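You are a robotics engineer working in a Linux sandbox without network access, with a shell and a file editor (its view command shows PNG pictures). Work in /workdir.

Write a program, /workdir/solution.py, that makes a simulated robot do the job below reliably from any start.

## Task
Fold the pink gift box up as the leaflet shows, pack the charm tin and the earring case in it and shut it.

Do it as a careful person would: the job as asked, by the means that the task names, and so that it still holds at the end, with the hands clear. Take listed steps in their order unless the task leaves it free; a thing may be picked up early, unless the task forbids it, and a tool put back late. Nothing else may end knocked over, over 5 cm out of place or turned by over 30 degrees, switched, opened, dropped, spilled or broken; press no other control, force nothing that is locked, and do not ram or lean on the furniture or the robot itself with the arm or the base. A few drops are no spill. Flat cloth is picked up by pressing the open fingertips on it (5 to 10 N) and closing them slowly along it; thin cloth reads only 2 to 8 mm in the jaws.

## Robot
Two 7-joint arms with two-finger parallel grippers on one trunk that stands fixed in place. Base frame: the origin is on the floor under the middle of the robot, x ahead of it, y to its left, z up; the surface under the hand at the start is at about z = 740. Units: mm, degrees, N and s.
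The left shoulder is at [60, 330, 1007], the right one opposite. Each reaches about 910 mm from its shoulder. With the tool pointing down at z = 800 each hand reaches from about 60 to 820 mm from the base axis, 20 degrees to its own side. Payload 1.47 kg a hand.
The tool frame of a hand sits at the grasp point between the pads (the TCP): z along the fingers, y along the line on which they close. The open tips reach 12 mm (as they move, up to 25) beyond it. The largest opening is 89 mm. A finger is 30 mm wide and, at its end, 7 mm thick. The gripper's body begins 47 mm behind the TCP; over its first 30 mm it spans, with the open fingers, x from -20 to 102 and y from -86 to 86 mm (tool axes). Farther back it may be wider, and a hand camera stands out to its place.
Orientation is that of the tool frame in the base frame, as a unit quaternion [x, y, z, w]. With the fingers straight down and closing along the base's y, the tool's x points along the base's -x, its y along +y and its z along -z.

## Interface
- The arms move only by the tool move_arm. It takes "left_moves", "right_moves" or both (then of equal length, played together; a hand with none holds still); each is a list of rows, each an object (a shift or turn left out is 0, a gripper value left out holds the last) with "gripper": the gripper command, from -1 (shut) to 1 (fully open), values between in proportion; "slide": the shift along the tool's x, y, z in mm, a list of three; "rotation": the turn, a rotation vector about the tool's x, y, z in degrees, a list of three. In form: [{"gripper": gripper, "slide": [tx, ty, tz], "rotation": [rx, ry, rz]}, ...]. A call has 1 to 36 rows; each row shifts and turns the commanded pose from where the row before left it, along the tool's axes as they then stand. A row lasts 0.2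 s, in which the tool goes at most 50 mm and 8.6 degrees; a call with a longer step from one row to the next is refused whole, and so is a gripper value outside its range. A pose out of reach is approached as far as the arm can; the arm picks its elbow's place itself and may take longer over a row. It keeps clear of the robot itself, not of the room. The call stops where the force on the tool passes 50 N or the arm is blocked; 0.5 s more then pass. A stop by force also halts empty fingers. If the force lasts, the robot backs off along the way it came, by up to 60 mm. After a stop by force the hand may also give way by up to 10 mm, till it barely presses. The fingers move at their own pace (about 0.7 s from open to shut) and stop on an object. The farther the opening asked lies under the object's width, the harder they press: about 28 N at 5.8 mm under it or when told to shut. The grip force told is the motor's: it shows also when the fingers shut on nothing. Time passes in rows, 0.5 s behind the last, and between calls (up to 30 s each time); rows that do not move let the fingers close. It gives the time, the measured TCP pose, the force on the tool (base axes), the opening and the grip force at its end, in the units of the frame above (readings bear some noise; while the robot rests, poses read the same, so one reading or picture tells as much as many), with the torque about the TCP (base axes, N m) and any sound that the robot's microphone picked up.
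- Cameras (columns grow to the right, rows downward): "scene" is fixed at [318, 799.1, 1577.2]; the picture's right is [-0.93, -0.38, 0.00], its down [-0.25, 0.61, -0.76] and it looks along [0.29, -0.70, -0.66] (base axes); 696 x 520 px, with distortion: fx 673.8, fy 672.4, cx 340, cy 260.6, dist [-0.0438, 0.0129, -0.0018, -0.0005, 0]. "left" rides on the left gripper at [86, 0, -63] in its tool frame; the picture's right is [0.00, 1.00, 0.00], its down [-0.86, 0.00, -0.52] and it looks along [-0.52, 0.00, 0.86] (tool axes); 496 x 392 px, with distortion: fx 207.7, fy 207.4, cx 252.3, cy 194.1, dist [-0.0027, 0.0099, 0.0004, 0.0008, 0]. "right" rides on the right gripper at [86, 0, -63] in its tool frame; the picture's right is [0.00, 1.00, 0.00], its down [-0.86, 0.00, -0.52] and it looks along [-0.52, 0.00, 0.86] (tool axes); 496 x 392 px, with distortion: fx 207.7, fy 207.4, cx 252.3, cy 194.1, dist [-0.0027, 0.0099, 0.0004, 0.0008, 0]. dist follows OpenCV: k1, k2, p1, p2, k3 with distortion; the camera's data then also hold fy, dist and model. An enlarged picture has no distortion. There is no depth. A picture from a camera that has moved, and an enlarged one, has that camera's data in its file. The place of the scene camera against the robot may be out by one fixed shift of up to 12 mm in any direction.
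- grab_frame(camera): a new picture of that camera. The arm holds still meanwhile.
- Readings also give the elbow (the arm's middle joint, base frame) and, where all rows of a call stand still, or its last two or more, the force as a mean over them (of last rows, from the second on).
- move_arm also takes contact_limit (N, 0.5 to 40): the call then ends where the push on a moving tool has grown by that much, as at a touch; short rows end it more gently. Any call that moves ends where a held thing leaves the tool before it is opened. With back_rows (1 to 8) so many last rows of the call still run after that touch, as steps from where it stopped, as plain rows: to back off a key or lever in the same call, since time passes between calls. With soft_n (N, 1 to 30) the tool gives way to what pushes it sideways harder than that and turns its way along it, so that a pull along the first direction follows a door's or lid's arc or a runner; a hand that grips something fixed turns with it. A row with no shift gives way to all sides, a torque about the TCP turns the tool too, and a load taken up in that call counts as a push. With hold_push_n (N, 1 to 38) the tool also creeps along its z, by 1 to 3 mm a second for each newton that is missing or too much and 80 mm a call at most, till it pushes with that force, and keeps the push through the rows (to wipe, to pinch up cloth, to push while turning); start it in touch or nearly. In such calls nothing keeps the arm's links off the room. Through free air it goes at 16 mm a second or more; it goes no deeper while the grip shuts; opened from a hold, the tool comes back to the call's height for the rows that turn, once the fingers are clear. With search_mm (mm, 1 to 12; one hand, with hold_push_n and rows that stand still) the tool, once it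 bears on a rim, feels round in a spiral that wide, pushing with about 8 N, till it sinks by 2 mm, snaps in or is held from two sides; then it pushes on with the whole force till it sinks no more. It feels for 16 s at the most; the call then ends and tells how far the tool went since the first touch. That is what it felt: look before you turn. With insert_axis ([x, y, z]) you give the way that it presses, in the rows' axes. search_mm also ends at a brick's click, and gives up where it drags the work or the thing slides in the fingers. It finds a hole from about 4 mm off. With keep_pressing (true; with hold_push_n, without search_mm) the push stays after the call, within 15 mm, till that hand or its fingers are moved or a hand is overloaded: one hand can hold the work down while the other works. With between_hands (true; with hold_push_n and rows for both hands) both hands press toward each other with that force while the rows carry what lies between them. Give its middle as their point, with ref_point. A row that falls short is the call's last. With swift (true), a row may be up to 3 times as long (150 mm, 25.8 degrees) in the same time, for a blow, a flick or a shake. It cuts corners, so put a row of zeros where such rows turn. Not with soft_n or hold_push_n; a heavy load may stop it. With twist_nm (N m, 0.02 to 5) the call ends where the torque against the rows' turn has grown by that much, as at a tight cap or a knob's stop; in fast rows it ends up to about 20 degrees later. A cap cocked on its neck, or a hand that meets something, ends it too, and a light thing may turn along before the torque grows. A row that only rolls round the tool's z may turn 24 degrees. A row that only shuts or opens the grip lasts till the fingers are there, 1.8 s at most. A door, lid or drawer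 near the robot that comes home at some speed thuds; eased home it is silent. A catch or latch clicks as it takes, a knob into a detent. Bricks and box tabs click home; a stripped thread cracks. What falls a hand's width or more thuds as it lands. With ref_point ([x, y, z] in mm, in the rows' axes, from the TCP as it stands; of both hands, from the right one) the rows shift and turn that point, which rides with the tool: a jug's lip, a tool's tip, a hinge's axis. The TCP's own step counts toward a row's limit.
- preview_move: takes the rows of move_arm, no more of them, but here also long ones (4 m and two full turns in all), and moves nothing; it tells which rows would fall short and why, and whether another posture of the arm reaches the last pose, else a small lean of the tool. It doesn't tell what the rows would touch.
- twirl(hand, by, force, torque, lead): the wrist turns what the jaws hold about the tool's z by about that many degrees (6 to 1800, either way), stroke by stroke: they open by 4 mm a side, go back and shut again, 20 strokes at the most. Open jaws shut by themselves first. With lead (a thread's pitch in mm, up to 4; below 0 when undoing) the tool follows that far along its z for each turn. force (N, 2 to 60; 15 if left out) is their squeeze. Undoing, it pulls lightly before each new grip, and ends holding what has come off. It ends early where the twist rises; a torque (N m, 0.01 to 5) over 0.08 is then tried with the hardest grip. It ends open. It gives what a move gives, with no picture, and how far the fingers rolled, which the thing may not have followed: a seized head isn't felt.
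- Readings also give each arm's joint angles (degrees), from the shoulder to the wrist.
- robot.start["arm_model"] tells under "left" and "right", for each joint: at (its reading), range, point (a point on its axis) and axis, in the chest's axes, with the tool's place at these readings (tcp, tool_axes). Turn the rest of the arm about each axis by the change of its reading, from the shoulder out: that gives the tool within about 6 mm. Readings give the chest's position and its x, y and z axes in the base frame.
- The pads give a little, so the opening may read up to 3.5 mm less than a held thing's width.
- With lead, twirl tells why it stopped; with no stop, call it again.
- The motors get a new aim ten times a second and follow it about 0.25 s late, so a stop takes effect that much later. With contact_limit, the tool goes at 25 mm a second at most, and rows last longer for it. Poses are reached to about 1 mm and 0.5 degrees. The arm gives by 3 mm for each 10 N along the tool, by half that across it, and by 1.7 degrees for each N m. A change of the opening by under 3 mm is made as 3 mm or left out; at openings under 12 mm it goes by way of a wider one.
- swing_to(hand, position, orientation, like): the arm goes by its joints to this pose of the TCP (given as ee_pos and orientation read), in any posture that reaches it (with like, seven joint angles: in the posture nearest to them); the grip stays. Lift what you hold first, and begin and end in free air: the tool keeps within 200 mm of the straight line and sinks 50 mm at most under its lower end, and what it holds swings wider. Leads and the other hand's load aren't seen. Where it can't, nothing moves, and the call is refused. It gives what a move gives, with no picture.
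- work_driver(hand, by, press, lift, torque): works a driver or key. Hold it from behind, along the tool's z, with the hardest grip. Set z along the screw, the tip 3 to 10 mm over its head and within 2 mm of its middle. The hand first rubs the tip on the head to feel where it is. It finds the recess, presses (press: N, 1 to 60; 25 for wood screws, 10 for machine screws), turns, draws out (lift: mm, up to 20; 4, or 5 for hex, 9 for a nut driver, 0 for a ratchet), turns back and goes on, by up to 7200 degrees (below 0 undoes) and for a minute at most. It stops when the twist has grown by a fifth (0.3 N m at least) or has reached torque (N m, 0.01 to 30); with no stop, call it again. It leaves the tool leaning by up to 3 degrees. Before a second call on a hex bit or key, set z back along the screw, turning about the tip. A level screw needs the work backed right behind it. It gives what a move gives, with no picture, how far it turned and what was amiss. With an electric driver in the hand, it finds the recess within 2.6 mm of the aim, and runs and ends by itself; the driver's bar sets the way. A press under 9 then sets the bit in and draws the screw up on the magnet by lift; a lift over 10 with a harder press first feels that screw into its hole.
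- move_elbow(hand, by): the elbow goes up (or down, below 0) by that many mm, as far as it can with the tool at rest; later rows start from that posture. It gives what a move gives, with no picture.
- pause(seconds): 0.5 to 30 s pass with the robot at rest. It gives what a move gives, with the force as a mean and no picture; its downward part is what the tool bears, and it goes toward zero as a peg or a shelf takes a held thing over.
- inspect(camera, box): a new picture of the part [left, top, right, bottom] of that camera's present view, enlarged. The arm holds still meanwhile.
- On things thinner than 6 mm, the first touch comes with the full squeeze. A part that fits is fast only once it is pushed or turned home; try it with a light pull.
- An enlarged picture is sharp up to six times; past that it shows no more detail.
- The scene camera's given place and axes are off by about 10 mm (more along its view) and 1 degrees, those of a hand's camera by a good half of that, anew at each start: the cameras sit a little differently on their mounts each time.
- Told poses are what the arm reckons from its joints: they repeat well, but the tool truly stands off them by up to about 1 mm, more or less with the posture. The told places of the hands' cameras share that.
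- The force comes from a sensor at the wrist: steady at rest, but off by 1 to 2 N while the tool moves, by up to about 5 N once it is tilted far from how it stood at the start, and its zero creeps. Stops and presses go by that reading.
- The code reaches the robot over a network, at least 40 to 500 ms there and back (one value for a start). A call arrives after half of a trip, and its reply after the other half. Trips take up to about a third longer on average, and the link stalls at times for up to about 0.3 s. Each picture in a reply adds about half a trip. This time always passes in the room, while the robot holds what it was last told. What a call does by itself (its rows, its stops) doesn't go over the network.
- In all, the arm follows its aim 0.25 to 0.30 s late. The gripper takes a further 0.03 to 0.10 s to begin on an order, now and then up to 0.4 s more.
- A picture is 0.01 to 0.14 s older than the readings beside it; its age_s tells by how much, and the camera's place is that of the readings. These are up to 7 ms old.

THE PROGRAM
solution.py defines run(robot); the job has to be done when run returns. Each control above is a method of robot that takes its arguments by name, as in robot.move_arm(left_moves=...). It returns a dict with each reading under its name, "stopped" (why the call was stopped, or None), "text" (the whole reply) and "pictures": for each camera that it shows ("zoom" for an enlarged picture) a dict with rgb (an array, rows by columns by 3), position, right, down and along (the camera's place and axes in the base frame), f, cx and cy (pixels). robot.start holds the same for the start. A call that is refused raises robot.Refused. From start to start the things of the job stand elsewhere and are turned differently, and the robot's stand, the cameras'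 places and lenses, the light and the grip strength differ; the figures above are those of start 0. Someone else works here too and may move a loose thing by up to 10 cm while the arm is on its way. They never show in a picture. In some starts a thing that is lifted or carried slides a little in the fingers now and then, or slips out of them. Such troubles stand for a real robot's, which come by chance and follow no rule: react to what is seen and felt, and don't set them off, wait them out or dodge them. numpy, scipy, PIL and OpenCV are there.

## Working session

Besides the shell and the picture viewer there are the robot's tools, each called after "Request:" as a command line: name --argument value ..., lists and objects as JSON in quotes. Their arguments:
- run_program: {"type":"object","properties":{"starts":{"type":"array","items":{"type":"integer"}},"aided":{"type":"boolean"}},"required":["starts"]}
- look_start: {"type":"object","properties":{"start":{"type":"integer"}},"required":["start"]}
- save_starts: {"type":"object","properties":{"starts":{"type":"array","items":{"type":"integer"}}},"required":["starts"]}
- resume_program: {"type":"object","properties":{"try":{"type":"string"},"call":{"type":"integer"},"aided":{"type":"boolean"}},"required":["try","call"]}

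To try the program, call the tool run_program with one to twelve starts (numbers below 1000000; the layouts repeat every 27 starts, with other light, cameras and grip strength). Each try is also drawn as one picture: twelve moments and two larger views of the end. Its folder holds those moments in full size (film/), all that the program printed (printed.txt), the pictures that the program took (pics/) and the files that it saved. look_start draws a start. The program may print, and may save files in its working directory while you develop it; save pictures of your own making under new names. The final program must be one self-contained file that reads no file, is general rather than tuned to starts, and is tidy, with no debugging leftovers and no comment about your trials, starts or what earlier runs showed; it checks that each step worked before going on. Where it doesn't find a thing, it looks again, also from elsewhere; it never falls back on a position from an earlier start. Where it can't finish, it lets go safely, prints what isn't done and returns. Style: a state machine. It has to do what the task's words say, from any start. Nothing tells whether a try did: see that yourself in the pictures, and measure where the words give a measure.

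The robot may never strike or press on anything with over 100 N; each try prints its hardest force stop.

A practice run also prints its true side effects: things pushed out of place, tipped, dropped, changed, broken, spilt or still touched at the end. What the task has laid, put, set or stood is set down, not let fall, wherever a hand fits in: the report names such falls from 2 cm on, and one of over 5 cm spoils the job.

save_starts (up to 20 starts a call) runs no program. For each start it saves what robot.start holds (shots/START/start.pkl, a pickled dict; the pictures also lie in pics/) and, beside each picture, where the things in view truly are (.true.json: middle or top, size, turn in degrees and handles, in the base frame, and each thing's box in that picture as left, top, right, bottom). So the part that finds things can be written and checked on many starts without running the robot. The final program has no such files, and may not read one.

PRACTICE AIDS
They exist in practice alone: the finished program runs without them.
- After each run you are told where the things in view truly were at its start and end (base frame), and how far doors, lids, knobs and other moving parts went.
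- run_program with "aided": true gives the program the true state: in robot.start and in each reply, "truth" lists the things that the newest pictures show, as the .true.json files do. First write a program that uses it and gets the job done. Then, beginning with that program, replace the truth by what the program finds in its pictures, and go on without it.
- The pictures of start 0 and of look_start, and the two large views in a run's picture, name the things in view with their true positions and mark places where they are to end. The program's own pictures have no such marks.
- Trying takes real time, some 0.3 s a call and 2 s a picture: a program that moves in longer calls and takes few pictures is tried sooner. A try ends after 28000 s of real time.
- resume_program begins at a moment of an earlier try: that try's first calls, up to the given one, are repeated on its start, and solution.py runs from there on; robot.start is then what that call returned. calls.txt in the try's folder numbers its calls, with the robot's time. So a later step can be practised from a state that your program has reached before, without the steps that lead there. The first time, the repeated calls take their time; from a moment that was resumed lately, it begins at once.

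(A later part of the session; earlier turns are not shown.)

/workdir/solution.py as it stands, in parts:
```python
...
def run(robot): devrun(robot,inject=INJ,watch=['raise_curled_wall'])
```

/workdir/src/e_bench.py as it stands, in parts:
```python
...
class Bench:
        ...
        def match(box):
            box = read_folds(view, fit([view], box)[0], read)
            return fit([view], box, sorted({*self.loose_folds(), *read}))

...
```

```bash
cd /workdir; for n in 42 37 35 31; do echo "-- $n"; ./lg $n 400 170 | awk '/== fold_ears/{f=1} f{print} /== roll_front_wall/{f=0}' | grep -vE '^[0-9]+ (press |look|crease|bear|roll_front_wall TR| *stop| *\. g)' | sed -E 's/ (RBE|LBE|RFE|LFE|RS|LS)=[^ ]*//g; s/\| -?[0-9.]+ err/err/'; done
```

```text
-- 42
114 == fold_ears -> roll_front_wall err[-0.6 1.4] -0.1
128 bend_wall_top r[43.8 -42.6 44.9] F[-0.2 -2. 4.1] oF[0.2 0.1 5.1] w58.8 err[-0.5 1.6] -0.0 FW=90/45 WT=68/0 IW=19/0
131 pinch_inner_wall r[43.8 -62. 9.2] F[-0.4 2.1 2.7] oF[0.7 -0.2 4.1] w9.2 err[-0.4 -1.4] -0.0 FW=90/45 WT=70/45 IW=110/45
147 press_tabs_home l[-50.4 -62.7 63.2] F[-0.1 0.3 -0.7] oF[0.1 0.5 1.7] w0.0 err[-0.5 -0.4] -0.0 FW=88/45 WT=58/45 IW=90/45
157 recover err[-0.7 0.8] -0.5 FW=52/39 WT=39/62 IW=63/42
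167 raise_curled_wall r[42.7 -42.2 43.7] F[0.3 -0.9 -0.5] oF[-0.4 -0.1 4.5] w58.5 err[1.2 -9.3] -1.6 FW=69/44 WT=41/63 IW=66/41
175 pinch_inner_wall TROUBLE the inner wall is not against the front wall err[-1.9 -4.4] -0.6 FW=60/45 WT=18/45 IW=103/45 L
186 recover err[-0.8 1.2] -0.4 FW=52/47 WT=26/36 IW=66/58
197 raise_curled_wall r[44.4 -42.4 44.1] F[0.3 -1. -0.5] oF[0.1 0.6 3.9] w58.5 err[1.1 -10.6] -1.5 FW=68/50 WT=35/34 IW=66/59
205 pinch_inner_wall TROUBLE the inner wall is not against the front wall err[-1.8 -16.7] 0.5 FW=52/45 WT=34/45 IW=75/45 LF
216 recover err[-0.6 0.4] 0.1 FW=52/49 WT=34/43 IW=66/57
216 == roll_front_wall -> place_blank err[-0.6 0.4] 0.1 FW=52/49 WT=34/43 IW=66/57
235 == fold_ears -> roll_front_wall err[-1. 1.2] -0.9 FW=49/48 WT=34/42 IW=66/58
245 raise_curled_wall r[45. -42.7 44. ] F[1.6 -1.2 0.2] oF[-0.2 0.9 8.5] w58.8 err[1.2 -2.7] -1.9 FW=80/48 WT=35/41 IW=67/58
250 pinch_inner_wall r[44. -63.5 9.4] F[-2. 1.4 0.1] oF[0.8 0.5 5.5] w9.2 err[1.1 0.3] 0.1 FW=90/45 WT=58/45 IW=121/45
261 !! heard: click, click
263 press_tabs_home l[-50.2 -63.3 63.8] F[-0.3 0.6 -0.3] oF[0.1 -0.1 0. ] w0.0 err[2.1 1.3] 0.1 FW=90/45 WT=82/45 IW=98/45
266 == roll_front_wall -> fold_wings err[-0.9 1.1] -0.4 WT=82/90 IW=98/89
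-- 37
141 == fold_ears -> roll_front_wall err[-0.3 -0.2] -0.1
154 bend_wall_top r[43.9 -43.1 45.2] F[0.3 -1.3 2.9] oF[2. -0. 11.2] w58.3 err[0.7 -0.1] -0.1 FW=90/45 WT=69/0 IW=19/0
158 pinch_inner_wall r[43.7 -62.8 8.6] F[-3. 3.6 -0.5] oF[2.5 -1. 10.9] w9.6 err[2.7 -0.1] -1.1 FW=90/45 WT=69/45 IW=111/45 
168 !! heard: click, click
170 press_tabs_home l[-50.2 -63.6 63.5] F[-2.1 0.5 -1. ] oF[0.3 -0. -0.5] w0.0 err[1.7 0.9] -0.1 FW=90/45 WT=83/45 IW=96/45
173 == roll_front_wall -> fold_wings err[0.5 0.4] -0.4 WT=83/90 IW=96/89
-- 35
136 == fold_ears -> roll_front_wall err[0.7 0.5] -0.3
150 bend_wall_top r[44.1 -43.4 44.3] F[1. -1.6 3.5] oF[1.2 -1.1 9.2] w58.4 err[1.8 1.2] -0.3 FW=90/45 WT=69/0 IW=19/0
151 !! INJECT pinch_inner_wall
151 pinch_inner_wall TROUBLE the arm was stopped: passed its limit (injected) err[1.8 1.2] -0.3 FW=90/45 WT=74/45 IW=60/45
161 recover err[-0.3 -3.1] 0.1 FW=51/35 WT=39/42 IW=30/49
171 raise_curled_wall r[44.6 -43.7 44.5] F[-0.5 -3.5 0.1] oF[0.9 1.6 11.5] w61.1 err[2.3 -2.7] -0.8 FW=75/34 WT=52/39 IW=46/52
174 pinch_inner_wall r[45.3 -63.7 7.6] F[-0.8 2.2 0.2] oF[0.3 -1.1 8.4] w9.6 err[1.2 0.2] 0.2 FW=90/45 WT=58/45 IW=121/45 LF
188 press_tabs_home l[-49.4 -63.6 63.1] F[-0.2 -1.2 0.2] oF[0.3 0.4 0.3] w0.0 err[2.7 9.3] 1.2 FW=86/45 WT=46/45 IW=85/45 LF
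198 recover err[0. 0.] -0.2 FW=52/48 WT=36/45 IW=64/57
208 raise_curled_wall r[45. -43.8 43.3] F[-0. -2.3 -0. ] oF[0.4 -0.5 10.2] w58.1 err[2.3 -2. ] -1.2 FW=80/50 WT=38/44 IW=69/57
213 pinch_inner_wall r[45.2 -63.9 8.5] F[0.2 0.5 -0.2] oF[0.7 -1. 6.3] w9.6 err[2.1 1. ] -0.2 FW=90/45 WT=58/45 IW=121/45 BW=2/0
226 press_tabs_home l[-50.7 -64.3 61.4] F[-0.2 -1.3 0.4] oF[0.9 0.1 0.5] w0.0 err[2.8 9. ] 0.8 FW=86/45 WT=46/45 IW=84/45
236 recover err[-0.3 0.6] -0.4 FW=52/40 WT=36/62 IW=65/42
247 raise_curled_wall r[44. -42.4 44.4] F[-0.1 -2.4 -0.1] oF[1.4 0. 10.1] w59.1 err[2.5 -3.8] -1.5 FW=79/44 WT=39/62 IW=70/40
252 pinch_inner_wall r[45.2 -64.9 8.9] F[-0.6 0.3 -0.4] oF[1.3 -0.9 4.2] w9.6 err[4.3 2.2] -0.5 FW=90/45 WT=58/45 IW=121/45 
265 press_tabs_home l[-50. -64. 61.4] F[-0.4 -0.6 0.7] oF[0.7 0.2 0.4] w0.0 err[5.1 9.3] 0.5 FW=87/45 WT=45/45 IW=86/45
273 end t=667 Sun Dec 27 16:59:30 2026 err[5.2 7.3] 0.5 FW=52/45 WT=35/45 IW=68/45
-- 31
125 == fold_ears -> roll_front_wall err[-1. 0.6] 0.0
140 bend_wall_top r[43.9 -42.9 44.2] F[0.5 -1.5 4.6] oF[0.6 0.7 7.6] w58.9 err[0.1 0.8] 0.1 FW=90/45 WT=68/0 IW=20/0
142 !! INJECT pinch_inner_wall
142 pinch_inner_wall TROUBLE the arm was stopped: passed its limit (injected) err[0.1 -2.2] 0.1 FW=88/45 WT=78/45 IW=77/45 L
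152 recover err[-0.8 1.4] 0.3 FW=51/45 WT=43/54 IW=39/34
163 raise_curled_wall r[44.7 -42.4 44.4] F[0.1 0.6 0.7] oF[0.1 0.4 0.3] w57.5 err[-1.6 -27.5] -0.8 FW=52/50 WT=43/53 IW=39/30
170 pinch_inner_wall TROUBLE the inner wall is not against the front wall err[-2.6 -36.5] 1.2 FW=41/45 WT=42/45 IW=34/45 LF
181 recover err[-0.6 0.5] 0.1 FW=40/52 WT=43/44 IW=39/53
181 == roll_front_wall -> place_blank err[-0.6 0.5] 0.1 FW=40/52 WT=43/44 IW=39/53
209 == fold_ears -> roll_front_wall err[-1.3 0.7] -0.2 FW=40/38 WT=42/36 IW=39/57
219 raise_curled_wall r[43.9 -40.8 44.1] F[0.5 -0.3 1.3] oF[0.5 0.9 8.7] w58.0 err[0.8 -4. ] -1.3 FW=85/37 WT=51/32 IW=46/54
223 pinch_inner_wall r[42.9 -61.4 9.5] F[-3.8 4.9 1.2] oF[3.8 -0.5 11.2] w9.7 err[2.7 -1.9] -1.3 FW=90/45 WT=70/45 IW=110/45
234 !! heard: click, click
236 press_tabs_home l[-50.2 -63.9 62.4] F[0.3 -0.1 -0.4] oF[-0.2 0.4 0.4] w0.0 err[0.7 1. ] -0.3 FW=89/45 WT=90/45 IW=90/45 
239 == roll_front_wall -> fold_wings err[-1.2 0.6] -0.3
```

```bash
cd /workdir; for n in 18 19 20 21 22 23 24 25 26 27 28 32 33 34 36 38 40 41; do echo -n "$n "; grep -E '^[0-9]+ (roll_inner_wall|pinch_inner_wall|bend_wall_top) r' logs/0$n.txt | sed -E 's/true \[([0-9]+)[^]]*\]/X\1/; s/ (RBE|LBE|RFE|LFE|RS|LS)=[^ ]*//g; s/\[ +/[/g; s/ +/ /g; s/\/[0-9-]+//g; s/oF[^]]*\]//'; done | cut -c1-150
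```

```text
18 19 135 roll_inner_wall r[44.7 -62.8 9.6] F[-0.2 1.9 3.5]  w9.2 | X443 -90.0 err[0.5 -0.4] 0.5 FW=90 WT=70 IW=110
20 164 roll_inner_wall r[46.8 -61.4 10.2] F[-0.3 2.1 5.4]  w9.2 | X446 -86.0 err[-0.1 -1.7] 0.2 FW=90 WT=70 IW=110
21 164 roll_inner_wall r[44.5 -61.9 9.9] F[0. 3. 2.9]  w9.2 | X493 -92.0 err[0.8 -2.2] -0.4 FW=90 WT=70 IW=110
22 140 roll_inner_wall r[43.3 -62.3 8.5] F[-1.6 3. -0.6]  w9.2 | X493 -89.0 err[0. -0.9] 0.2 FW=90 WT=69 IW=111
23 137 roll_inner_wall r[43. -61.3 11. ] F[-1.7 2.7 4.2]  w9.1 | X446 -89.0 err[-0.2 -2.2] -0.8 FW=90 WT=70 IW=110
24 183 roll_inner_wall r[44.9 -62.2 10.5] F[-0.8 2.7 4.9]  w9.3 | X494 -88.0 err[0.1 -1.4] 0.3 FW=90 WT=70 IW=110
25 149 roll_inner_wall r[44.8 -63.2 9.8] F[0.3 1.4 3.5]  w9.2 | X445 -87.0 err[1.3 -0.6] -0.2 FW=90 WT=70 IW=110
26 185 roll_inner_wall r[44.7 -65.5 9.6] F[-0.7 2.6 2.3]  w9.2 | X491 -87.0 err[-0.1 2.2] -0.2 FW=90 WT=70 IW=110
27 143 roll_inner_wall r[44.5 -62.1 10.2] F[0. 1.6 4.6]  w9.3 | X495 -93.0 err[1. -0.9] 0.3 FW=90 WT=70 IW=110
28 151 roll_inner_wall r[44.3 -61.5 10.1] F[-1. 3.8 2.9]  w9.3 | X494 -93.0 err[-0.7 -1.6] 0.4 FW=90 WT=70 IW=110
32 209 bend_wall_top r[44.8 -42.5 44.8] F[-0.2 -1.4 4. ]  w59.2 | X494 -94.0 err[-0. 1.6] 0.1 FW=90 WT=69 IW=20
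213 pinch_inner_wall r[45. -62.1 8.8] F[-0.5 2. 0.7]  w9.3 | X496 -94.0 err[-0.9 -0.4] 0.1 FW=90 WT=69 IW=111
33 192 bend_wall_top r[44.7 -42. 44.5] F[1.7 -2.7 2.7]  w58.5 | X444 -86.0 err[0.4 -1. ] -0.3 FW=90 WT=69 IW=20
195 pinch_inner_wall r[44.4 -62.2 8.9] F[0.3 1.5 2.3]  w9.1 | X444 -87.0 err[0.4 -1. ] 0.7 FW=90 WT=70 IW=110
34 164 bend_wall_top r[44. -41.7 44.9] F[0.4 -1.6 3.2]  w58.2 | X489 -89.0 err[1.4 0.3] 0.1 FW=90 WT=69 IW=19
168 pinch_inner_wall r[45. -63.7 9.4] F[0.8 2.3 1.9]  w9.3 | X489 -89.0 err[2.4 0.3] 0.1 FW=90 WT=70 IW=110
36 141 bend_wall_top r[44. -43.1 43.9] F[0.7 -1.3 2.9]  w58.0 | X443 -87.0 err[0.2 1.1] 0.4 FW=90 WT=71 IW=19
147 pinch_inner_wall r[43.4 -61.5 10.5] F[-2.6 2.7 -0.1]  w9.6 | X445 -86.0 err[2.1 -1. ] -0.6 FW=90 WT=69 IW=111
38 147 bend_wall_top r[44.1 -42.9 45.1] F[-0.2 -1. 3.2]  w58.8 | X494 -88.0 err[0.7 -1. ] -0.2 FW=90 WT=69 IW=18
151 pinch_inner_wall r[44.4 -63.5 8.2] F[-2. 2.4 0.1]  w9.5 | X493 -88.0 err[1.7 -0. ] -0.2 FW=90 WT=69 IW=111
40 172 bend_wall_top r[45.4 -42.7 44.3] F[-0.5 -1.8 3.4]  w58.9 | X494 -87.0 err[-0.9 -0.6] -0.2 FW=90 WT=69 IW=20
176 pinch_inner_wall r[44.7 -62.4 10.3] F[-0.2 1.7 4.7]  w9.3 | X495 -87.0 err[0.1 -1.6] -0.2 FW=90 WT=71 IW=110
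41 130 bend_wall_top r[43.4 -42.6 44. ] F[0.5 -2.2 3.9]  w58.5 | X496 -88.0 err[0.2 0.5] 0.2 FW=90 WT=69 IW=21
133 pinch_inner_wall r[43.8 -62.2 9.5] F[-0.5 2.8 2.1]  w9.2 | X498 -88.0 err[0.1 -1.5] 0.2 FW=90 WT=70 IW=110
```

```bash
cd /workdir; ./lg 39 400 150 | grep -vE '^[0-9]+ (press |look)' | cut -c1-170 | head -60; echo; ./lg 38 400 200 | grep -B5 -A4 TROUBLE | sed -E 's/ (RBE|LBE|RFE|LFE|RS|LS)=[^ ]*//g' | cut -c1-190
```

```text
0 /workdir/runs/062_start19 Sun Dec 27 16:41:56 2026
19 == survey P1 440.0 [0.4 0.4 -0.5 -7.2 1.5 -1.6] [-0.2 0.1 -0.5 -0.1 4.4 0.5] -> clear_space | 101.0 err[-0.7 0.1] 0.6 
24 take[('charm', ([510.3, 83.2]), 4.2, [513.0, 83.0, 749.0]), ('earri', ([515.9, -456.4]), 8.6, [510.0, -455.0, 748.0])] l[308.6 -65.7 4. ] F[0.4 -0.
28 stop stopped in row 7 (left hand): the force on the tool changed 
30 set_down[('charm', ([550. , 381.2]), inf, [552.0, 381.0, 748.0]), ('earri', ([515.9, -456.4]), 8.6, [510.0, -455.0, 748.0])] l[591.8 -163.6 78.4] F
36 take[('charm', ([550. , 381.2]), inf, [552.0, 381.0, 748.0]), ('earri', ([509.9, -456.1]), 3.9, [510.0, -456.0, 749.0])] r[-220.4 43.2 4.6] F[0.1 -
40 stop stopped in row 7 (right hand): the force on the tool changed
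42 set_down[('charm', ([550. , 381.2]), inf, [552.0, 381.0, 748.0]), ('earri', ([699.4, -440.3]), inf, [700.0, -440.0, 748.0])] r[-242.8 -146.2 78.9] 
43 == clear_space -> place_blank | 101.0 err[-0.7 0.1] 0.6 
55 == place_blank -> place_blank | 148.0 err[13.4 9.7] 5.7 
65 == place_blank -> place_blank | -172.0 err[20.9 -6.8] 12.5 
74 stop stopped in row 9 (left hand): the arm was blocked (arm near 
74 place_blank TROUBLE the arm was stopped: stopped in row 9 (left hand): the arm was blocked (arm near the other arm); the commanded pose is now the 
84 recover | -162.0 err[1.8 0.6] -0.1 
93 == place_blank -> place_blank | -134.0 err[28.7 -27.1] 24.1 
102 == place_blank -> place_blank | -104.0 err[14. -20.] 14.0 
111 == place_blank -> place_blank | -99.0 err[7. -12.] 9.0 
120 == place_blank -> place_blank | -98.0 err[7. -11.] 8.0 
129 == place_blank -> place_blank | -98.0 err[6. -11.] 8.0 
138 == place_blank -> place_blank | -98.0 err[6. -10.] 8.0 
147 == place_blank -> place_blank | -98.0 err[6. -10.] 8.0 
156 == place_blank -> place_blank | -98.0 err[5. -10.] 8.0 
165 == place_blank -> place_blank | -97.0 err[5. -10.] 7.0 
168 place_blank TROUBLE the blank does not follow the fingers | -97.0 err[0.1 -0.5] -0.1 
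176 recover | -97.0 err[0.9 -0.7] -0.1 
178 place_blank TROUBLE the blank does not follow the fingers | -97.0 err[0.9 -0.8] -0.1 
186 recover | -97.0 err[0.5 -1. ] -0.1 
188 place_blank TROUBLE the blank does not follow the fingers | -97.0 err[0.5 -1. ] -0.1 
194 end t=521 Sun Dec 27 16:54:38 2026 | -97.0 err[0.5 -1. ] -0.1 

0 /workdir/runs/062_start12 Sun Dec 27 16:41:18 2026
19 == survey P1 491.0 [0.1 -0. 0.1 -0. 0.2 2.2] [0. -0.5 -0.3 -0.9 -0.3 8.9] -> clear_space | -87.0 err[-0.3 -1.2] -0.3 
21 search | -87.0 err[-0.3 -1.2] -0.3 
26 take[('charm', ([706. , 212.2]), 2.3, [709.0, 211.0, 749.0]), ('earri', ([616.3, -404.2]), 2.1, [617.0, -404.0, 748.0])] l[-319.8 144.9 4.3] F[-0. -0.1 0.1] oF[0.4 0.3 0. ] w49.3 | -87.0 
30 stop stopped in row 3 (left hand): the force on the tool changed 
30 set_down TROUBLE the charm tin came down on something | -87.0 err[-0.3 -1.2] -0.3 
30 clear_space TROUBLE the charm tin came down on something | -87.0 err[-0.3 -1.2] -0.3 
32 stop stopped in row 3 (left hand): the force on the tool changed 
42 look 0.93 | -87.0 err[-2.7 -1.6] -0.5 
45 search | -87.0 err[-2.7 -1.6] -0.5 
45 recover | -87.0 err[-2.7 -1.6] -0.5 
--
192 press r[36.3 188.5 5.7] F[-0.2 -1.8 22.9] oF[0.1 -0.1 -0. ] w0.0 | -88.0 err[-0.5 -1.3] -0.3 RW=92/77
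193 look 0.82 | -88.0 err[-4.3 -2. ] -0.3 RW=92/77
204 lift_edge l[-111.9 193.1 47.4] F[0.2 0.3 -0.3] oF[0.7 -1.3 23. ] w0.0 | -88.0 err[-4.3 -2. ] -0.3 RW=92/77 LW=16/0
207 sweep l[-113.4 193.3 30.2] F[0.1 0.4 0. ] oF[1.1 -1.4 23.1] w0.0 | -88.0 err[-4.3 -2. ] -0.3 RW=92/77 LW=18/0
209 look 0.78 | -88.0 err[-3.4 -1.3] -0.5 RW=92/78 LW=18/15
209 fold_wings TROUBLE the left wing is not up | -88.0 err[-3.4 -1.3] -0.5 RW=92/78 LW=18/15
218 look 0.84 | -89.0 err[-3. -3.4] 0.2 RW=92/89 LW=18/21
218 recover | -89.0 err[-3. -3.4] 0.2 RW=92/89 LW=18/21
224 press r[36.8 191.5 6. ] F[0.3 -0.6 23.9] oF[0.4 0.4 -0.2] w0.0 | -89.0 err[-3. -3.4] 0.2 RW=92/89 LW=18/21
225 look 0.83 | -89.0 err[-3.8 -1.9] -0.2 RW=92/88 LW=18/17
```

```bash
cd /workdir; ./lg 42 400 200 | grep -B4 -A3 'pack_tin TROUBLE' | cut -c1-200; grep -E '^(32[0-9]|33[0-9]|34[0-9]) r' jl/042.txt | cut -c1-110; cat > jstat.py <<'E'
import sys,collections
W=collections.defaultdict(list)
for n in sys.argv[1:]:
    for l in open(f'jl/{int(n):03d}.txt'):
        a,e,fn=l.split('|'); a=a.split(); q=list(map(float,a[2:])); e=list(map(float,e.split())); fn=fn.strip()
        why=[f'J{i+1}' for i in(0,2,4,6) if abs(q[i])>160]+(['elbowy'] if abs(e[1])>490 else [])+(['J4'] if q[3]>168 else [])
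        if why: W[(a[1],fn,' '.join(why))].append((n,a[0],q,e))
for k,v in sorted(W.items(),key=lambda kv:-len(kv[1])): print(len(v),k,sorted({x[0] for x in v}),v[0][1:])
E
python jstat.py $(seq 31 42) | cut -c1-230
```

```text
337 crease_back_wall l[1.4 208.8 69. ] F[0.4 -0.1 -0.5] oF[-1. -1.3 21.4] w0.0 | 0.0 err[0.8 -0.2] -0.4 WT=80/90 IW=99/89 BW=35/0 LID=4/0 F=62/61 RW=92/93 LS=89/88 LW=91/90 LBE=91/92
339 look 0.87 | 0.0 err[-0.1 -0.5] -0.3 WT=80/90 IW=99/89 BW=35/28 LID=4/13 F=62/61 RW=92/92 LW=91/86 LBE=91/92
339 == raise_back_wall -> pack_tin | 0.0 err[-0.1 -0.5] -0.3 WT=80/90 IW=99/89 BW=35/28 LID=4/13 F=62/61 RW=92/92 LW=91/86 LBE=91/92
340 stop stopped in row 20 (right hand): the arm was blocked; the com
340 pack_tin TROUBLE the arm was stopped: stopped in row 20 (right hand): the arm was blocked; the commanded pose is now the measured one | 0.0 err[0.9 -0.5] -0.3 WT=80/90 IW=99/89 BW=34/28 LID=4/13 F
349 look 0.95 | 0.0 err[0.8 -0.3] -0.4 WT=80/90 IW=99/89 BW=34/29 LID=4/8 F=62/67 RW=92/91 LW=91/83 LBE=91/92
349 recover | 0.0 err[0.8 -0.3] -0.4 WT=80/90 IW=99/89 BW=34/29 LID=4/8 F=62/67 RW=92/91 LW=91/83 LBE=91/92
355 take[('charm', ([729.8, 436.7]), 3.6, [729.0, 438.0, 749.0]), ('earri', ([700.1, -248.2]), 2.9, [700.0, -247.0, 748.0])] l[221.7 463.2 4.2] F[0.1 0. -0.3] oF[-0.1 -0.2 0.2] w50.0 | 0.0 err[0.8 -0.
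326 r -101 -16 117 125 52 51 74 | 125 -238 1283 | go<press<hold
327 r -108 -25 125 126 64 50 64 | 148 -200 1260 | press<hold<hold_front_wall
328 r -110 -25 127 126 66 49 62 | 151 -201 1259 | press<hold<hold_front_wall
329 r -110 -25 127 126 66 49 61 | 152 -201 1259 | press<hold<hold_front_wall
340 r -119 35 128 122 -26 84 21 | 29 -472 1267 | go<pack<pack_tin
345 r -118 34 129 119 -25 87 21 | 30 -471 1267 | let_go<recover<run
346 r -8 -21 0 126 0 75 -8 | 6 -322 1300 | let_go<recover<run
347 r -8 -21 0 126 0 75 -8 | 6 -322 1300 | let_go<recover<run
9 ('r', 'press<place_blank<run', 'J7') ['32', '39', '42'] ('49', [-11.0, 30.0, 38.0, 120.0, -30.0, 40.0, 167.0], [245.0, -333.0, 1240.0])
5 ('l', 'place_blank<run', 'J7') ['32', '39'] ('72', [-2.0, 26.0, 33.0, 124.0, -25.0, 35.0, 169.0], [230.0, 307.0, 1250.0])
4 ('r', 'go<shut_lid<run', 'elbowy') ['34', '36', '40', '41'] ('308', [-107.0, 49.0, 125.0, 122.0, -39.0, 91.0, 29.0], [42.0, -536.0, 1221.0])
3 ('l', 'go<turn_box<run', 'elbowy') ['33', '36', '40'] ('245', [-115.0, 43.0, 127.0, 123.0, -33.0, 86.0, 23.0], [25.0, 508.0, 1243.0])
3 ('l', 'press<place_blank<run', 'J7') ['40'] ('60', [-4.0, 33.0, 36.0, 114.0, -29.0, 42.0, 169.0], [258.0, 313.0, 1229.0])
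2 ('r', 'go<press<place_blank', 'J7') ['32', '42'] ('48', [-15.0, 22.0, 43.0, 119.0, -22.0, 46.0, 162.0], [211.0, -332.0, 1264.0])
1 ('l', 'go<press<place_blank', 'J7') ['40'] ('58', [-11.0, 28.0, 44.0, 113.0, -25.0, 49.0, 167.0], [234.0, 325.0, 1249.0])
```

```bash
cd /workdir; ./lg 39 400 250 | grep -E '^(6[0-9]|7[0-9]|9[0-9]|1[0-3][0-9]) (press |look)' | cut -c1-170; grep -o 'true \[[^]]*\] -*[0-9.]*' logs/039.txt | uniq | tr '\n' ' '; ls runs/062_start19/film; for n in 31 32 33 34 35 36 37 38 40 41 42; do echo -n "$n: "; grep '== place_blank -> place' logs/0$n.txt | sed -E 's/.*err\[ *([-0-9.]+) +([-0-9.]+) *\] ([-0-9.]+).*/(\1,\2,\3)/' | tr '\n' ' '; echo; done
```

```text
63 press r[-2.5 121.6 2.7] F[1.8 0.8 10.4] oF[3. 0.3 10.2] w0.0 | 148.0 err[0.6 0.3] 0.4 
68 look 0.99 | -172.0 err[0.8 0.4] 0.9 
73 press r[57.5 101.2 2.8] F[1.6 -0.2 9.3] oF[0.1 -1.2 9.3] w0.0 | -172.0 err[0.8 0.4] 0.9 
91 press r[68.3 91.2 2.3] F[3.9 -0.3 13.3] oF[1.8 -2.1 9.3] w0.0 | -162.0 err[1.4 0.9] -0.1 
96 look 0.99 | -134.0 err[0.9 -0.1] -0.1 
100 press r[86.9 59.3 3. ] F[2.5 -0.6 15.1] oF[0.9 -3.6 9.5] w0.0 | -135.0 err[0.9 -0.1] 0.9 
105 look 0.98 | -104.0 err[-0. 0.2] -0.0 
109 press r[90.6 38.8 3. ] F[2.2 -2.2 14.3] oF[-0.7 -3.2 10.2] w0.0 | -104.0 err[0.2 -0.8] -0.0 
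114 look 0.99 | -99.0 err[0.4 -0.3] 0.4 
118 press r[90.8 35.1 2.9] F[2.1 -2.6 14.7] oF[-1.3 -2.8 10.3] w0.0 | -99.0 err[0.4 -0.3] 0.4 
123 look 0.99 | -98.0 err[0.2 0. ] -0.2 
127 press r[91.2 34. 2.9] F[2.7 -3. 16.7] oF[-1. -3.3 10.1] w0.0 | -98.0 err[0.2 0. ] -0.2 
132 look 0.99 | -98.0 err[0.1 -0.4] 0.1 
136 press r[91.5 34. 3. ] F[3.4 -3.3 16.8] oF[-1.3 -2.9 10.5] w0.0 | -98.0 err[0.1 -0.4] 0.1 
true [508.0, -231.0, 741.0] 101.0 true [504.0, -104.0, 742.0] 148.0 true [504.0, -104.0, 741.0] 148.0 true [485.0, 3.0, 742.0] -172.0 true [485.0, 3.0, 741.0] -172.0 true [483.0, 9.0, 741.0] -162.0 true [483.0, 9.0, 742.0] -162.0 true [483.0, 9.0, 741.0] -162.0 true [477.0, 28.0, 741.0] -134.0 true [477.0, 28.0, 741.0] -135.0 true [460.0, 14.0, 741.0] -104.0 true [461.0, 14.0, 741.0] -104.0 true [452.0, 7.0, 742.0] -99.0 true [452.0, 7.0, 741.0] -99.0 true [451.0, 7.0, 741.0] -98.0 true [451.0, 6.0, 741.0] -98.0 true [450.0, 6.0, 741.0] -98.0 true [451.0, 6.0, 741.0] -98.0 true [450.0, 6.0, 742.0] -98.0 true [450.0, 6.0, 741.0] -98.0 true [450.0, 5.0, 741.0] -98.0 true [450.0, 5.0, 741.0] -97.0 00_0s.png
01_25s.png
02_59s.png
03_77s.png
04_102s.png
05_131s.png
06_175s.png
07_225s.png
08_287s.png
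09_337s.png
10_423s.png
11_521s.png
31: (1.,-10.,1.0) (-0.,-2.,0.0) (-3.,-18.,1.0) (-1.,-6.,1.0) 
32: (26.,15.8,18.9) (38.2,3.8,26.6) (44.6,-12.3,30.7) (35.3,-19.1,27.9) (21.4,-20.3,19.8) (7.,-11.,9.0) (4.,-7.,6.0) (3.,-5.,4.0) (3.,-4.,4.0) 
33: (-19.,14.5,-9.4) (-40.6,-0.1,-28.2) (-48.3,-17.1,-33.2) (-40.3,-23.9,-28.7) (-21.2,-17.3,-18.5) (-7.,-10.,-9.0) (-3.,-5.,-4.0) (-2.,-4.,-3.0) 
34: (-2.,-12.,-3.0) (0.,-3.,-1.0) 
35: (4.,-10.,6.0) (2.,-7.,5.0) (1.,-5.,3.0) 
36: (-4.,-1.,-2.0) 
37: (-0.8,-15.,-4.0) (0.,-5.,-1.0) 
38: (-5.6,-9.2,-3.0) (-2.,-5.,-2.0) 
40: (-51.8,0.8,-24.6) (-54.,-22.1,-28.4) (-32.3,-23.5,-22.5) (-11.,-14.,-12.0) (-4.,-5.,-4.0) (-3.,-3.,-3.0) 
41: (-5.,-6.,-2.0) 
42: (16.2,-7.3,11.1) (-2.,0.,2.0) (-1.,-2.,0.0) 
```

View /workdir/runs/062_start19/film.png

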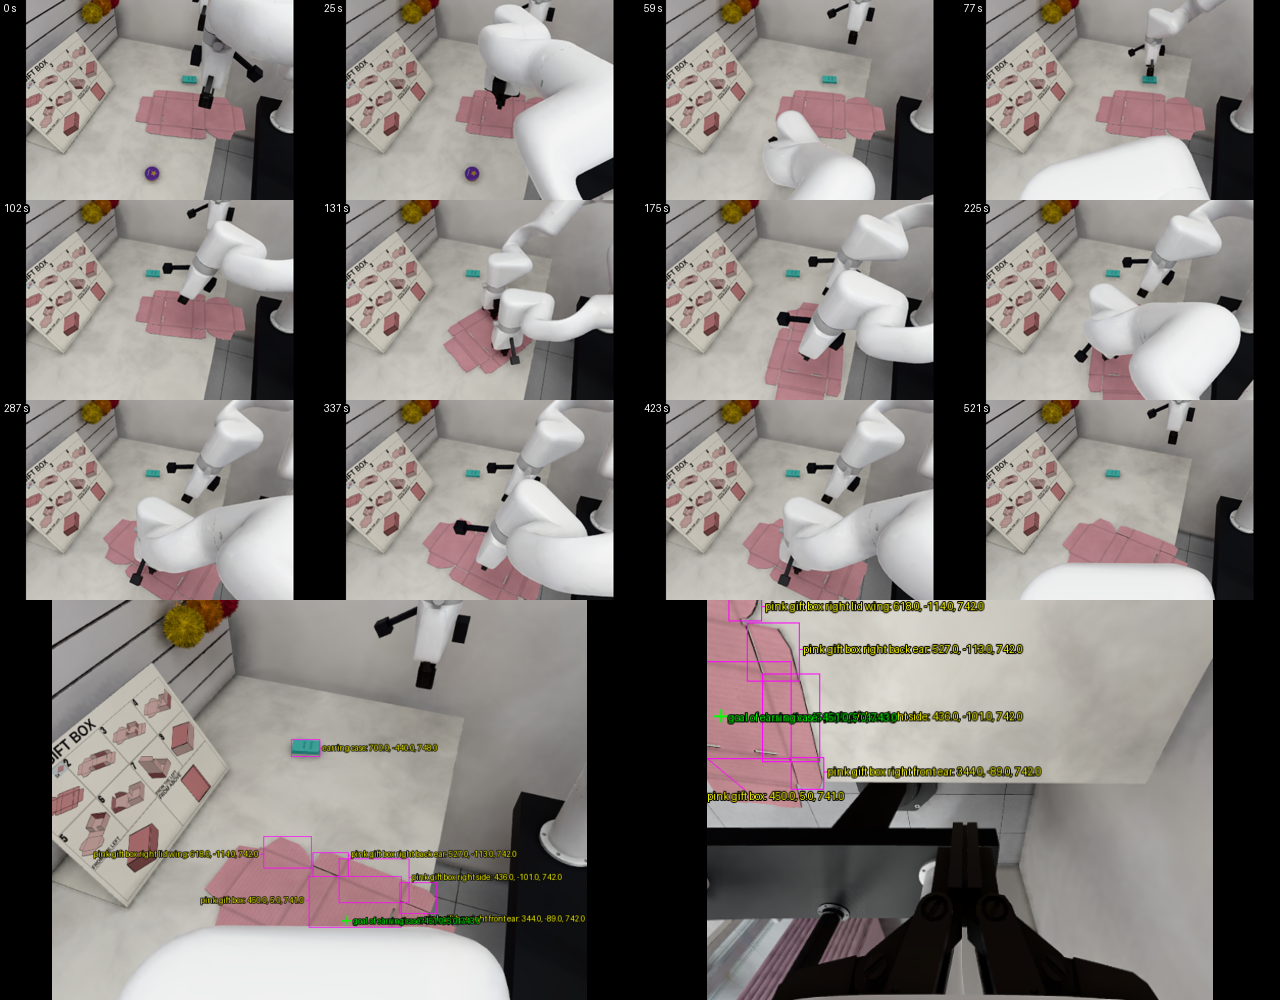

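```bash
cd /workdir; sed -n 3,22p logs/038.txt | cut -c1-330 | sed -E 's/array//g; s/\[ +/[/g; s/ +/ /g'; grep -E '^(2[2-9]|3[0-9]) l' jl/038.txt | cut -c1-100; sed -n 26,34p runs/062_start12/calls.txt | tr '\n' ';'; ls runs/062_start12/film | tr '\n' ' '
```

```text
21 search | true [576.0, -115.0, 741.0] -87.0 err[-0.3 -1.2] -0.3 
26 take[('charm', ([706. , 212.2]), 2.3, [709.0, 211.0, 749.0]), ('earri', ([616.3, -404.2]), 2.1, [617.0, -404.0, 748.0])] l[-319.8 144.9 4.3] F[-0. -0.1 0.1] oF[0.4 0.3 0. ] w49.3 | true [576.0, -115.0, 741.0] -87.0 err[-0.3 -1.2] -0.3 
30 stop stopped in row 3 (left hand): the force on the tool changed 
30 set_down TROUBLE the charm tin came down on something | true [576.0, -115.0, 741.0] -87.0 err[-0.3 -1.2] -0.3 
30 clear_space TROUBLE the charm tin came down on something | true [576.0, -115.0, 741.0] -87.0 err[-0.3 -1.2] -0.3 
32 stop stopped in row 3 (left hand): the force on the tool changed 
42 look 0.93 | true [576.0, -115.0, 741.0] -87.0 err[-2.7 -1.6] -0.5 
45 search | true [576.0, -115.0, 741.0] -87.0 err[-2.7 -1.6] -0.5 
45 recover | true [576.0, -115.0, 741.0] -87.0 err[-2.7 -1.6] -0.5 
45 == clear_space -> place_blank | true [576.0, -115.0, 741.0] -87.0 err[-2.7 -1.6] -0.5 
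48 look 0.99 | true [576.0, -115.0, 741.0] -87.0 err[-0.4 -1.1] -0.3 
54 press r[90.3 26.3 2.5] F[0.6 -3.3 10. ] oF[-0.7 -0.6 9.6] w0.0 | true [576.0, -115.0, 741.0] -87.0 err[-0.4 -1.1] -0.3 
56 == place_blank -> place_blank | true [522.0, -35.0, 742.0] -87.0 err[-5.6 -9.2] -3.0 
59 look 0.99 | true [522.0, -35.0, 742.0] -87.0 err[-0.2 -1.7] -0.1 
64 press r[90.5 26. 2.5] F[1.4 -3.5 10.6] oF[-1.4 -2.1 9.8] w0.0 | true [522.0, -35.0, 741.0] -87.0 err[-0.2 -1.7] -0.1 
66 == place_blank -> place_blank | true [496.0, -2.0, 741.0] -88.0 err[-2. -5.] -2.0 
69 look 0.98 | true [496.0, -2.0, 741.0] -88.0 err[-0. -1.6] -0.4 
69 == place_blank -> fold_sides | true [496.0, -2.0, 741.0] -88.0 err[-0. -1.6] -0.4 
74 press r[124.1 21.8 190. ] F[-0.1 0.1 -0.3] oF[-1.8 -4.8 25.7] w0.0 | true [496.0, -2.0, 741.0] -88.0 err[-0. -1.6] -0.4 
75 look 0.90 | true [496.0, -2.0, 741.0] -88.0 err[-0.1 -1.4] -0.5 
22 l 5 46 9 74 -7 60 4 | 306 302 1172 | go<pick_up<take
24 l 4 48 9 76 -8 57 4 | 311 303 1165 | pick_up<take<clear_space
25 l 4 50 8 76 -8 54 4 | 318 302 1153 | pick_up<take<clear_space
26 l 4 50 8 76 -8 54 4 | 318 302 1153 | pick_up<take<clear_space
27 l 4 49 9 76 -8 55 4 | 314 303 1159 | carry<carry_to<move_over
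28 l -6 46 8 82 -7 53 -7 | 305 349 1175 | carry<carry_to<move_over
29 l -6 46 8 82 -7 53 -7 | 306 349 1174 | lower<set_down<move_over
30 l -6 46 8 82 -7 53 -7 | 306 349 1174 | lower<set_down<move_over
31 l -6 46 8 82 -7 52 -7 | 305 349 1174 | lower<let_go<recover
32 l -6 46 8 82 -6 52 -7 | 305 349 1174 | lower<let_go<recover
33 l -6 46 8 82 -6 52 -7 | 305 349 1175 | release<let_go<recover
34 l -6 40 8 81 -6 60 -8 | 286 347 1199 | release<let_go<recover
35 l -6 36 8 75 -5 69 -8 | 275 346 1213 | let_go<recover<run
36 l -8 -21 -0 126 -0 75 -8 | 6 323 1300 | let_go<recover<run
37 l -8 -20 -0 125 -0 75 -8 | 7 323 1300 | let_go<recover<run
26 63.8 s move_arm;27 65.2 s move_arm;28 67.3 s move_arm;29 68.4 s move_arm;30 69.9 s move_arm;31 71.0 s move_arm;32 72.5 s move_arm;33 74.2 s move_arm;34 76.6 s move_arm;00_0s.png 01_46s.png 02_71s.png 03_113s.png 04_146s.png 05_216s.png 06_273s.png 07_379s.png 08_478s.png 09_667s.png 10_784s.png 11_895s.png 
```

```bash
cd /workdir; cat > estat.py <<'E'
import sys,re,glob,numpy as np
for n in sys.argv[1:]:
    L=open(f'logs/{int(n):03d}.txt').read().split('\n'); run=L[0].split()[1]; E={'left':[],'right':[]}
    for l in L:
        m=re.match(r'(\d+) look ([\d.]+) .*\] (-?[\d.]+) err\[\s*(\S+)\s+(\S+)\s*\] (\S+)',l)
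        if m:
            p=[f for f in sorted(glob.glob(run+'/pics/*.json')) if abs(int(f.split('/')[-1][:3])-int(m[1]))<=1 and 'true' not in f]
            if not p: continue
            h='left' if 'left' in p[-1] else 'right'; y=np.radians(float(m[3])); e=np.array([float(m[4]),float(m[5])])
            E[h].append([*(np.array([[np.cos(y),-np.sin(y)],[np.sin(y),np.cos(y)]])@e),float(m[6])])
    print(n,run[-8:],*[f"{h[0]} n{len(e)} mean{np.mean(e,0).round(1)} max{np.abs(e).max(0).round(1)}" for h,e in E.items() if e])
E
python estat.py $(seq 18 27) $(seq 31 42); ls runs/062_start12/pics | grep png | head -30 | tr '\n' ' '
```

```text
18 8_start6 l n2 mean[ 0.5 -0.2 -0.2] max[0.8 0.3 0.6] r n1 mean[ 0.7 -0.1  0.3] max[0.7 0.1 0.3]
19 8_start5 l n4 mean[-0.4 -0.7 -0. ] max[0.9 1.4 0.5] r n3 mean[-0.8 -0.3  0.2] max[1.  0.5 0.4]
20 8_start9 l n8 mean[-0.7 -0.2  0.2] max[2.4 2.5 0.4] r n2 mean[-0.4  0.8 -0.2] max[0.5 1.  0.2]
21 8_start1 l n4 mean[ 0.9 -0.9 -0.3] max[1.2 2.5 0.4] r n3 mean[ 0.6 -0.3 -0.1] max[1.  0.6 0.5]
22 8_start2 l n2 mean[-1.  -0.9 -0.1] max[1.7 0.9 0.3] r n5 mean[-1.5 -0.8  0. ] max[1.7 1.1 0.2]
23 8_start3 l n4 mean[-1.4 -0.4  0.2] max[4.1 1.2 0.3] r n6 mean[-0.2  0.4  0.1] max[0.9 0.9 0.5]
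24 8_start0 l n2 mean[-0.6 -0.7 -0.3] max[0.8 1.3 0.7] r n7 mean[-0.2 -0.4 -0.1] max[0.4 2.4 0.7]
25 8_start8 l n4 mean[ 0.2 -1.5  0.1] max[0.8 1.6 0.4] r n5 mean[-0.2 -1.5 -0.2] max[0.9 2.  0.4]
26 8_start7 l n3 mean[ 0.6 -0.1 -0. ] max[0.8 0.6 0.2] r n4 mean[-0.   0.5 -0.1] max[0.9 1.  0.2]
27 8_start4 l n6 mean[-0.5 -0.4  0.2] max[2.4 1.4 0.4] r n8 mean[-1.6 -0.5  0.2] max[2.6 1.  0.6]
31 _start10 l n2 mean[ 0.3  1.1 -0.1] max[0.6 1.2 0.2] r n9 mean[0.1 1.  0. ] max[3.5 1.8 0.3]
32 _start17 l n4 mean[ 1.4 -0.2  0. ] max[2.4 0.7 0.4] r n7 mean[ 0.3 -0.   0. ] max[2.  0.4 0.5]
33 _start16 l n1 mean[-0.6  0.2  0.1] max[0.6 0.2 0.1] r n7 mean[-0.3  0.3  0.3] max[0.6 0.7 0.6]
34 _start11 l n4 mean[ 0.2 -0.9  0.2] max[1.6 1.8 0.4] r n5 mean[-0.4 -1.1  0.3] max[1.4 1.3 0.3]
35 _start15 l n2 mean[ 0.2 -0.4 -0.2] max[0.5 0.7 0.3] r n1 mean[ 0.9 -0.1 -0.2] max[0.9 0.1 0.2]
36 _start13 l n5 mean[ 1.4 -0.3  0.2] max[2.1 1.1 0.3] r n5 mean[ 0.4 -0.2  0.2] max[1.6 1.3 0.4]
37 _start18 l n4 mean[ 0.2 -0.3 -0. ] max[0.6 1.2 0.1] r n4 mean[-0.  -0.2 -0.4] max[0.6 0.5 0.4]
38 _start12 l n7 mean[-1.3  0.9 -0.3] max[2.2 3.4 0.5] r n1 mean[-1.8  3.  -0.6] max[1.8 3.  0.6]
39 _start19 l n1 mean[-0.  -0.2 -0.2] max[0.  0.2 0.2] r n2 mean[-0.9 -0.6 -0.1] max[1.1 0.8 0.1]
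40 2_start0 l n6 mean[ 0.4 -0.2  0. ] max[2.  1.2 0.4] r n4 mean[ 0.   0.2 -0. ] max[0.5 0.6 0.3]
41 _start25 l n4 mean[-0.6 -0.   0.1] max[2.7 0.5 0.2] r n3 mean[-0.2  0.1  0.1] max[0.9 0.2 0.2]
42 _start14 l n4 mean[ 0.8  0.9 -0.3] max[1.3 1.3 0.5] r n3 mean[ 0.8  1.1 -0.4] max[1.1 2.  0.4]
000_left.png 000_right.png 000_scene.png 004_left.png 005_right.png 006_scene.png 008_left.png 011_left.png 014_left.png 018_right.png 020_right.png 023_right.png 027_right.png 029_left.png 054_left.png 058_left.png 062_right.png 077_right.png 090_right.png 097_right.png 109_right.png 117_left.png 132_left.png 142_left.png 149_right.png 158_right.png 166_right.png 172_right.png 206_right.png 212_right.png 
```

```bash
cd /workdir; cat looks.py; grep -E '^[0-9]+ look' logs/038.txt | sed -E 's/true \[[^]]*\]//; s/ (RBE|LBE|RFE|LFE|FW|WT|IW)=[^ ]*//g; s/\[ +/[/g; s/ +/ /g' | cut -c1-110
```

```text
# offline regression of look(): python3 looks.py LOG...
import sys,re,os
exec(open('/workdir/dev.py').read())
SHORT=lambda n:'LID' if n=='lid' else ''.join(w[0] for w in n.replace('lid ','').split()).upper()
LONG={SHORT(n):n for n in PANELS}
def cases(log):
    L=open(f'/workdir/logs/{log:03d}.txt').read().split('\n'); run=L[0].split()[1].split('/')[-1]
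    calls=[int(l.split()[0]) for l in open(f'/workdir/runs/{run}/calls.txt') if 'grab_frame' in l]
    pics=sorted(f[:-4] for f in os.listdir(f'/workdir/runs/{run}/pics') if f.endswith('png') and not f.startswith('000'))
    assert len(calls)==len(pics),(len(calls),len(pics))
    sts=sorted(glob.glob(f'/workdir/state/{log:03d}_*.pkl'))
    if not sts: return
    m=pickle.load(open(sts[0],'rb'))[1]['mounts']
    for l in L:
        if ' look ' not in l[:12]: continue
        n=int(l.split()[0]); g=re.search(r'true \[(.*?), (.*?), .*?\] (\S+)',l)
        folds=dict.fromkeys(PANELS,0.0); folds.update({LONG[k]:float(a) for k,a,b in re.findall(r'(\w+)=(-?\d+)/(-?\d+)',l)})
        name=pics[calls.index(n)]
        yield n,load(run,name,m[name.split('_')[1]]),Box(*map(float,g.groups()),folds)
if __name__=='__main__':
  for log in map(int,sys.argv[1:]):
    for n,v,true in cases(log):
        loose=[k for k,a in true.folds.items() if abs(a)>3 and not (true.folds['inner wall']>80 and k in('front wall','wall top','inner wall','left front ear','right front ear'))]
        if not loose: continue
        o=f'{log} {n} {v.camera[0]}'
        for dx,dy in((2,2),(0,17),(0,-17),(17,0)):
            b,sh=fit([v],true.moved(dx,dy)); b,sh=fit([v],b,loose); o+=f' | {b.x-true.x:5.1f} {b.y-true.y:5.1f} {wrap(b.yaw-true.yaw):4.1f} {sh:.2f}'
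        print(o)
42 look 0.93 | -87.0 err[-2.7 -1.6] -0.5 
48 look 0.99 | -87.0 err[-0.4 -1.1] -0.3 
59 look 0.99 | -87.0 err[-0.2 -1.7] -0.1 
69 look 0.98 | -88.0 err[-0. -1.6] -0.4 
75 look 0.90 | -88.0 err[-0.1 -1.4] -0.5 
85 look 0.90 | -88.0 err[-0.1 -2. ] -0.3 RS=73/73
91 look 0.83 | -88.0 err[-3.1 -1.7] -0.6 RS=73/70
104 look 0.80 | -88.0 err[-2.4 -1.5] -0.6 RS=73/72 LS=71/70
112 look 0.84 | -88.0 err[-4.1 -1.6] -0.6 RS=73/70 LS=56/57
118 look 0.88 | -88.0 err[-0.8 -1.3] -0.4 RS=73/73 LS=56/57
126 look 0.86 | -88.0 err[-0.7 -1.1] -0.5 RS=60/61 LS=57/57
132 look 0.96 | -88.0 err[-0.3 -1.3] -0.2 RS=74/74 LS=72/73
138 look 0.86 | -88.0 err[-0.3 -1. ] -0.2 RS=74/74 LS=72/73
168 look 0.95 | -88.0 err[-0. -1.1] -0.5 RS=92/88 LS=92/92
174 look 0.95 | -88.0 err[-0.1 -1.8] -0.4 RS=92/80 LS=92/92
187 look 0.93 | -88.0 err[-0.5 -2.3] -0.3 RS=91/78 RW=92/77 LS=91/92
193 look 0.82 | -88.0 err[-4.3 -2. ] -0.3 RS=91/91 RW=92/77 LS=91/92
209 look 0.78 | -88.0 err[-3.4 -1.3] -0.5 RS=91/91 RW=92/78 LS=91/92 LW=18/15
218 look 0.84 | -89.0 err[-3. -3.4] 0.2 RS=91/90 RW=92/89 LS=91/89 LW=18/21
225 look 0.83 | -89.0 err[-3.8 -1.9] -0.2 RS=91/90 RW=92/88 LS=91/79 LW=18/17
235 look 0.78 | -89.0 err[-4.5 -2.1] -0.4 RS=91/89 RW=92/87 LS=91/80 LW=92/90
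238 look 0.95 | -89.0 err[0. -2.1] -0.0 RS=91/90 RW=92/87 LS=91/91 LW=92/92
245 look 0.97 | 0.0 err[-1.3 0.4] -0.4 RS=91/92 RW=91/92 LS=91/91 LW=92/92
251 look 0.93 | 0.0 err[-2.2 3.4] -0.5 RS=91/89 RW=91/91 LS=91/88 LW=92/91
263 look 0.91 | 0.0 err[-2.3 3.1] -0.6 F=58/59 RS=91/87 RW=91/92 LS=91/87 LW=92/91
268 look 0.88 | 0.0 err[-1.6 0.9] -0.4 F=58/54 RS=91/91 RW=91/92 LS=91/90 LW=92/91
277 look 0.89 | 0.0 err[-2.7 1.1] -0.4 BW=36/32 LID=0/3 F=58/62 RS=91/91 RW=91/91 LS=91/90 LW=92/90
296 look 0.90 | 0.0 err[-1.4 1.1] -0.3 BW=36/34 LID=0/3 F=58/56 RS=91/91 RW=91/92 LS=91/90 LW=92/92
314 look 0.99 | 0.0 err[0.3 -0.3] -0.1 BW=36/38 LID=0/3 F=58/56 RS=91/92 RW=91/94 LS=91/90 LW=92/95
320 look 0.89 | 0.0 err[-2.3 1.9] -0.3 BW=36/35 LID=0/3 F=58/54 RS=91/91 RW=91/92 LS=91/91 LW=92/87
333 look 0.83 | -1.0 err[-4.4 1.7] 0.4 BW=88/86 LID=93/93 F=87/87 RS=91/89 RW=91/92 LS=91/94 LW=91/89
```

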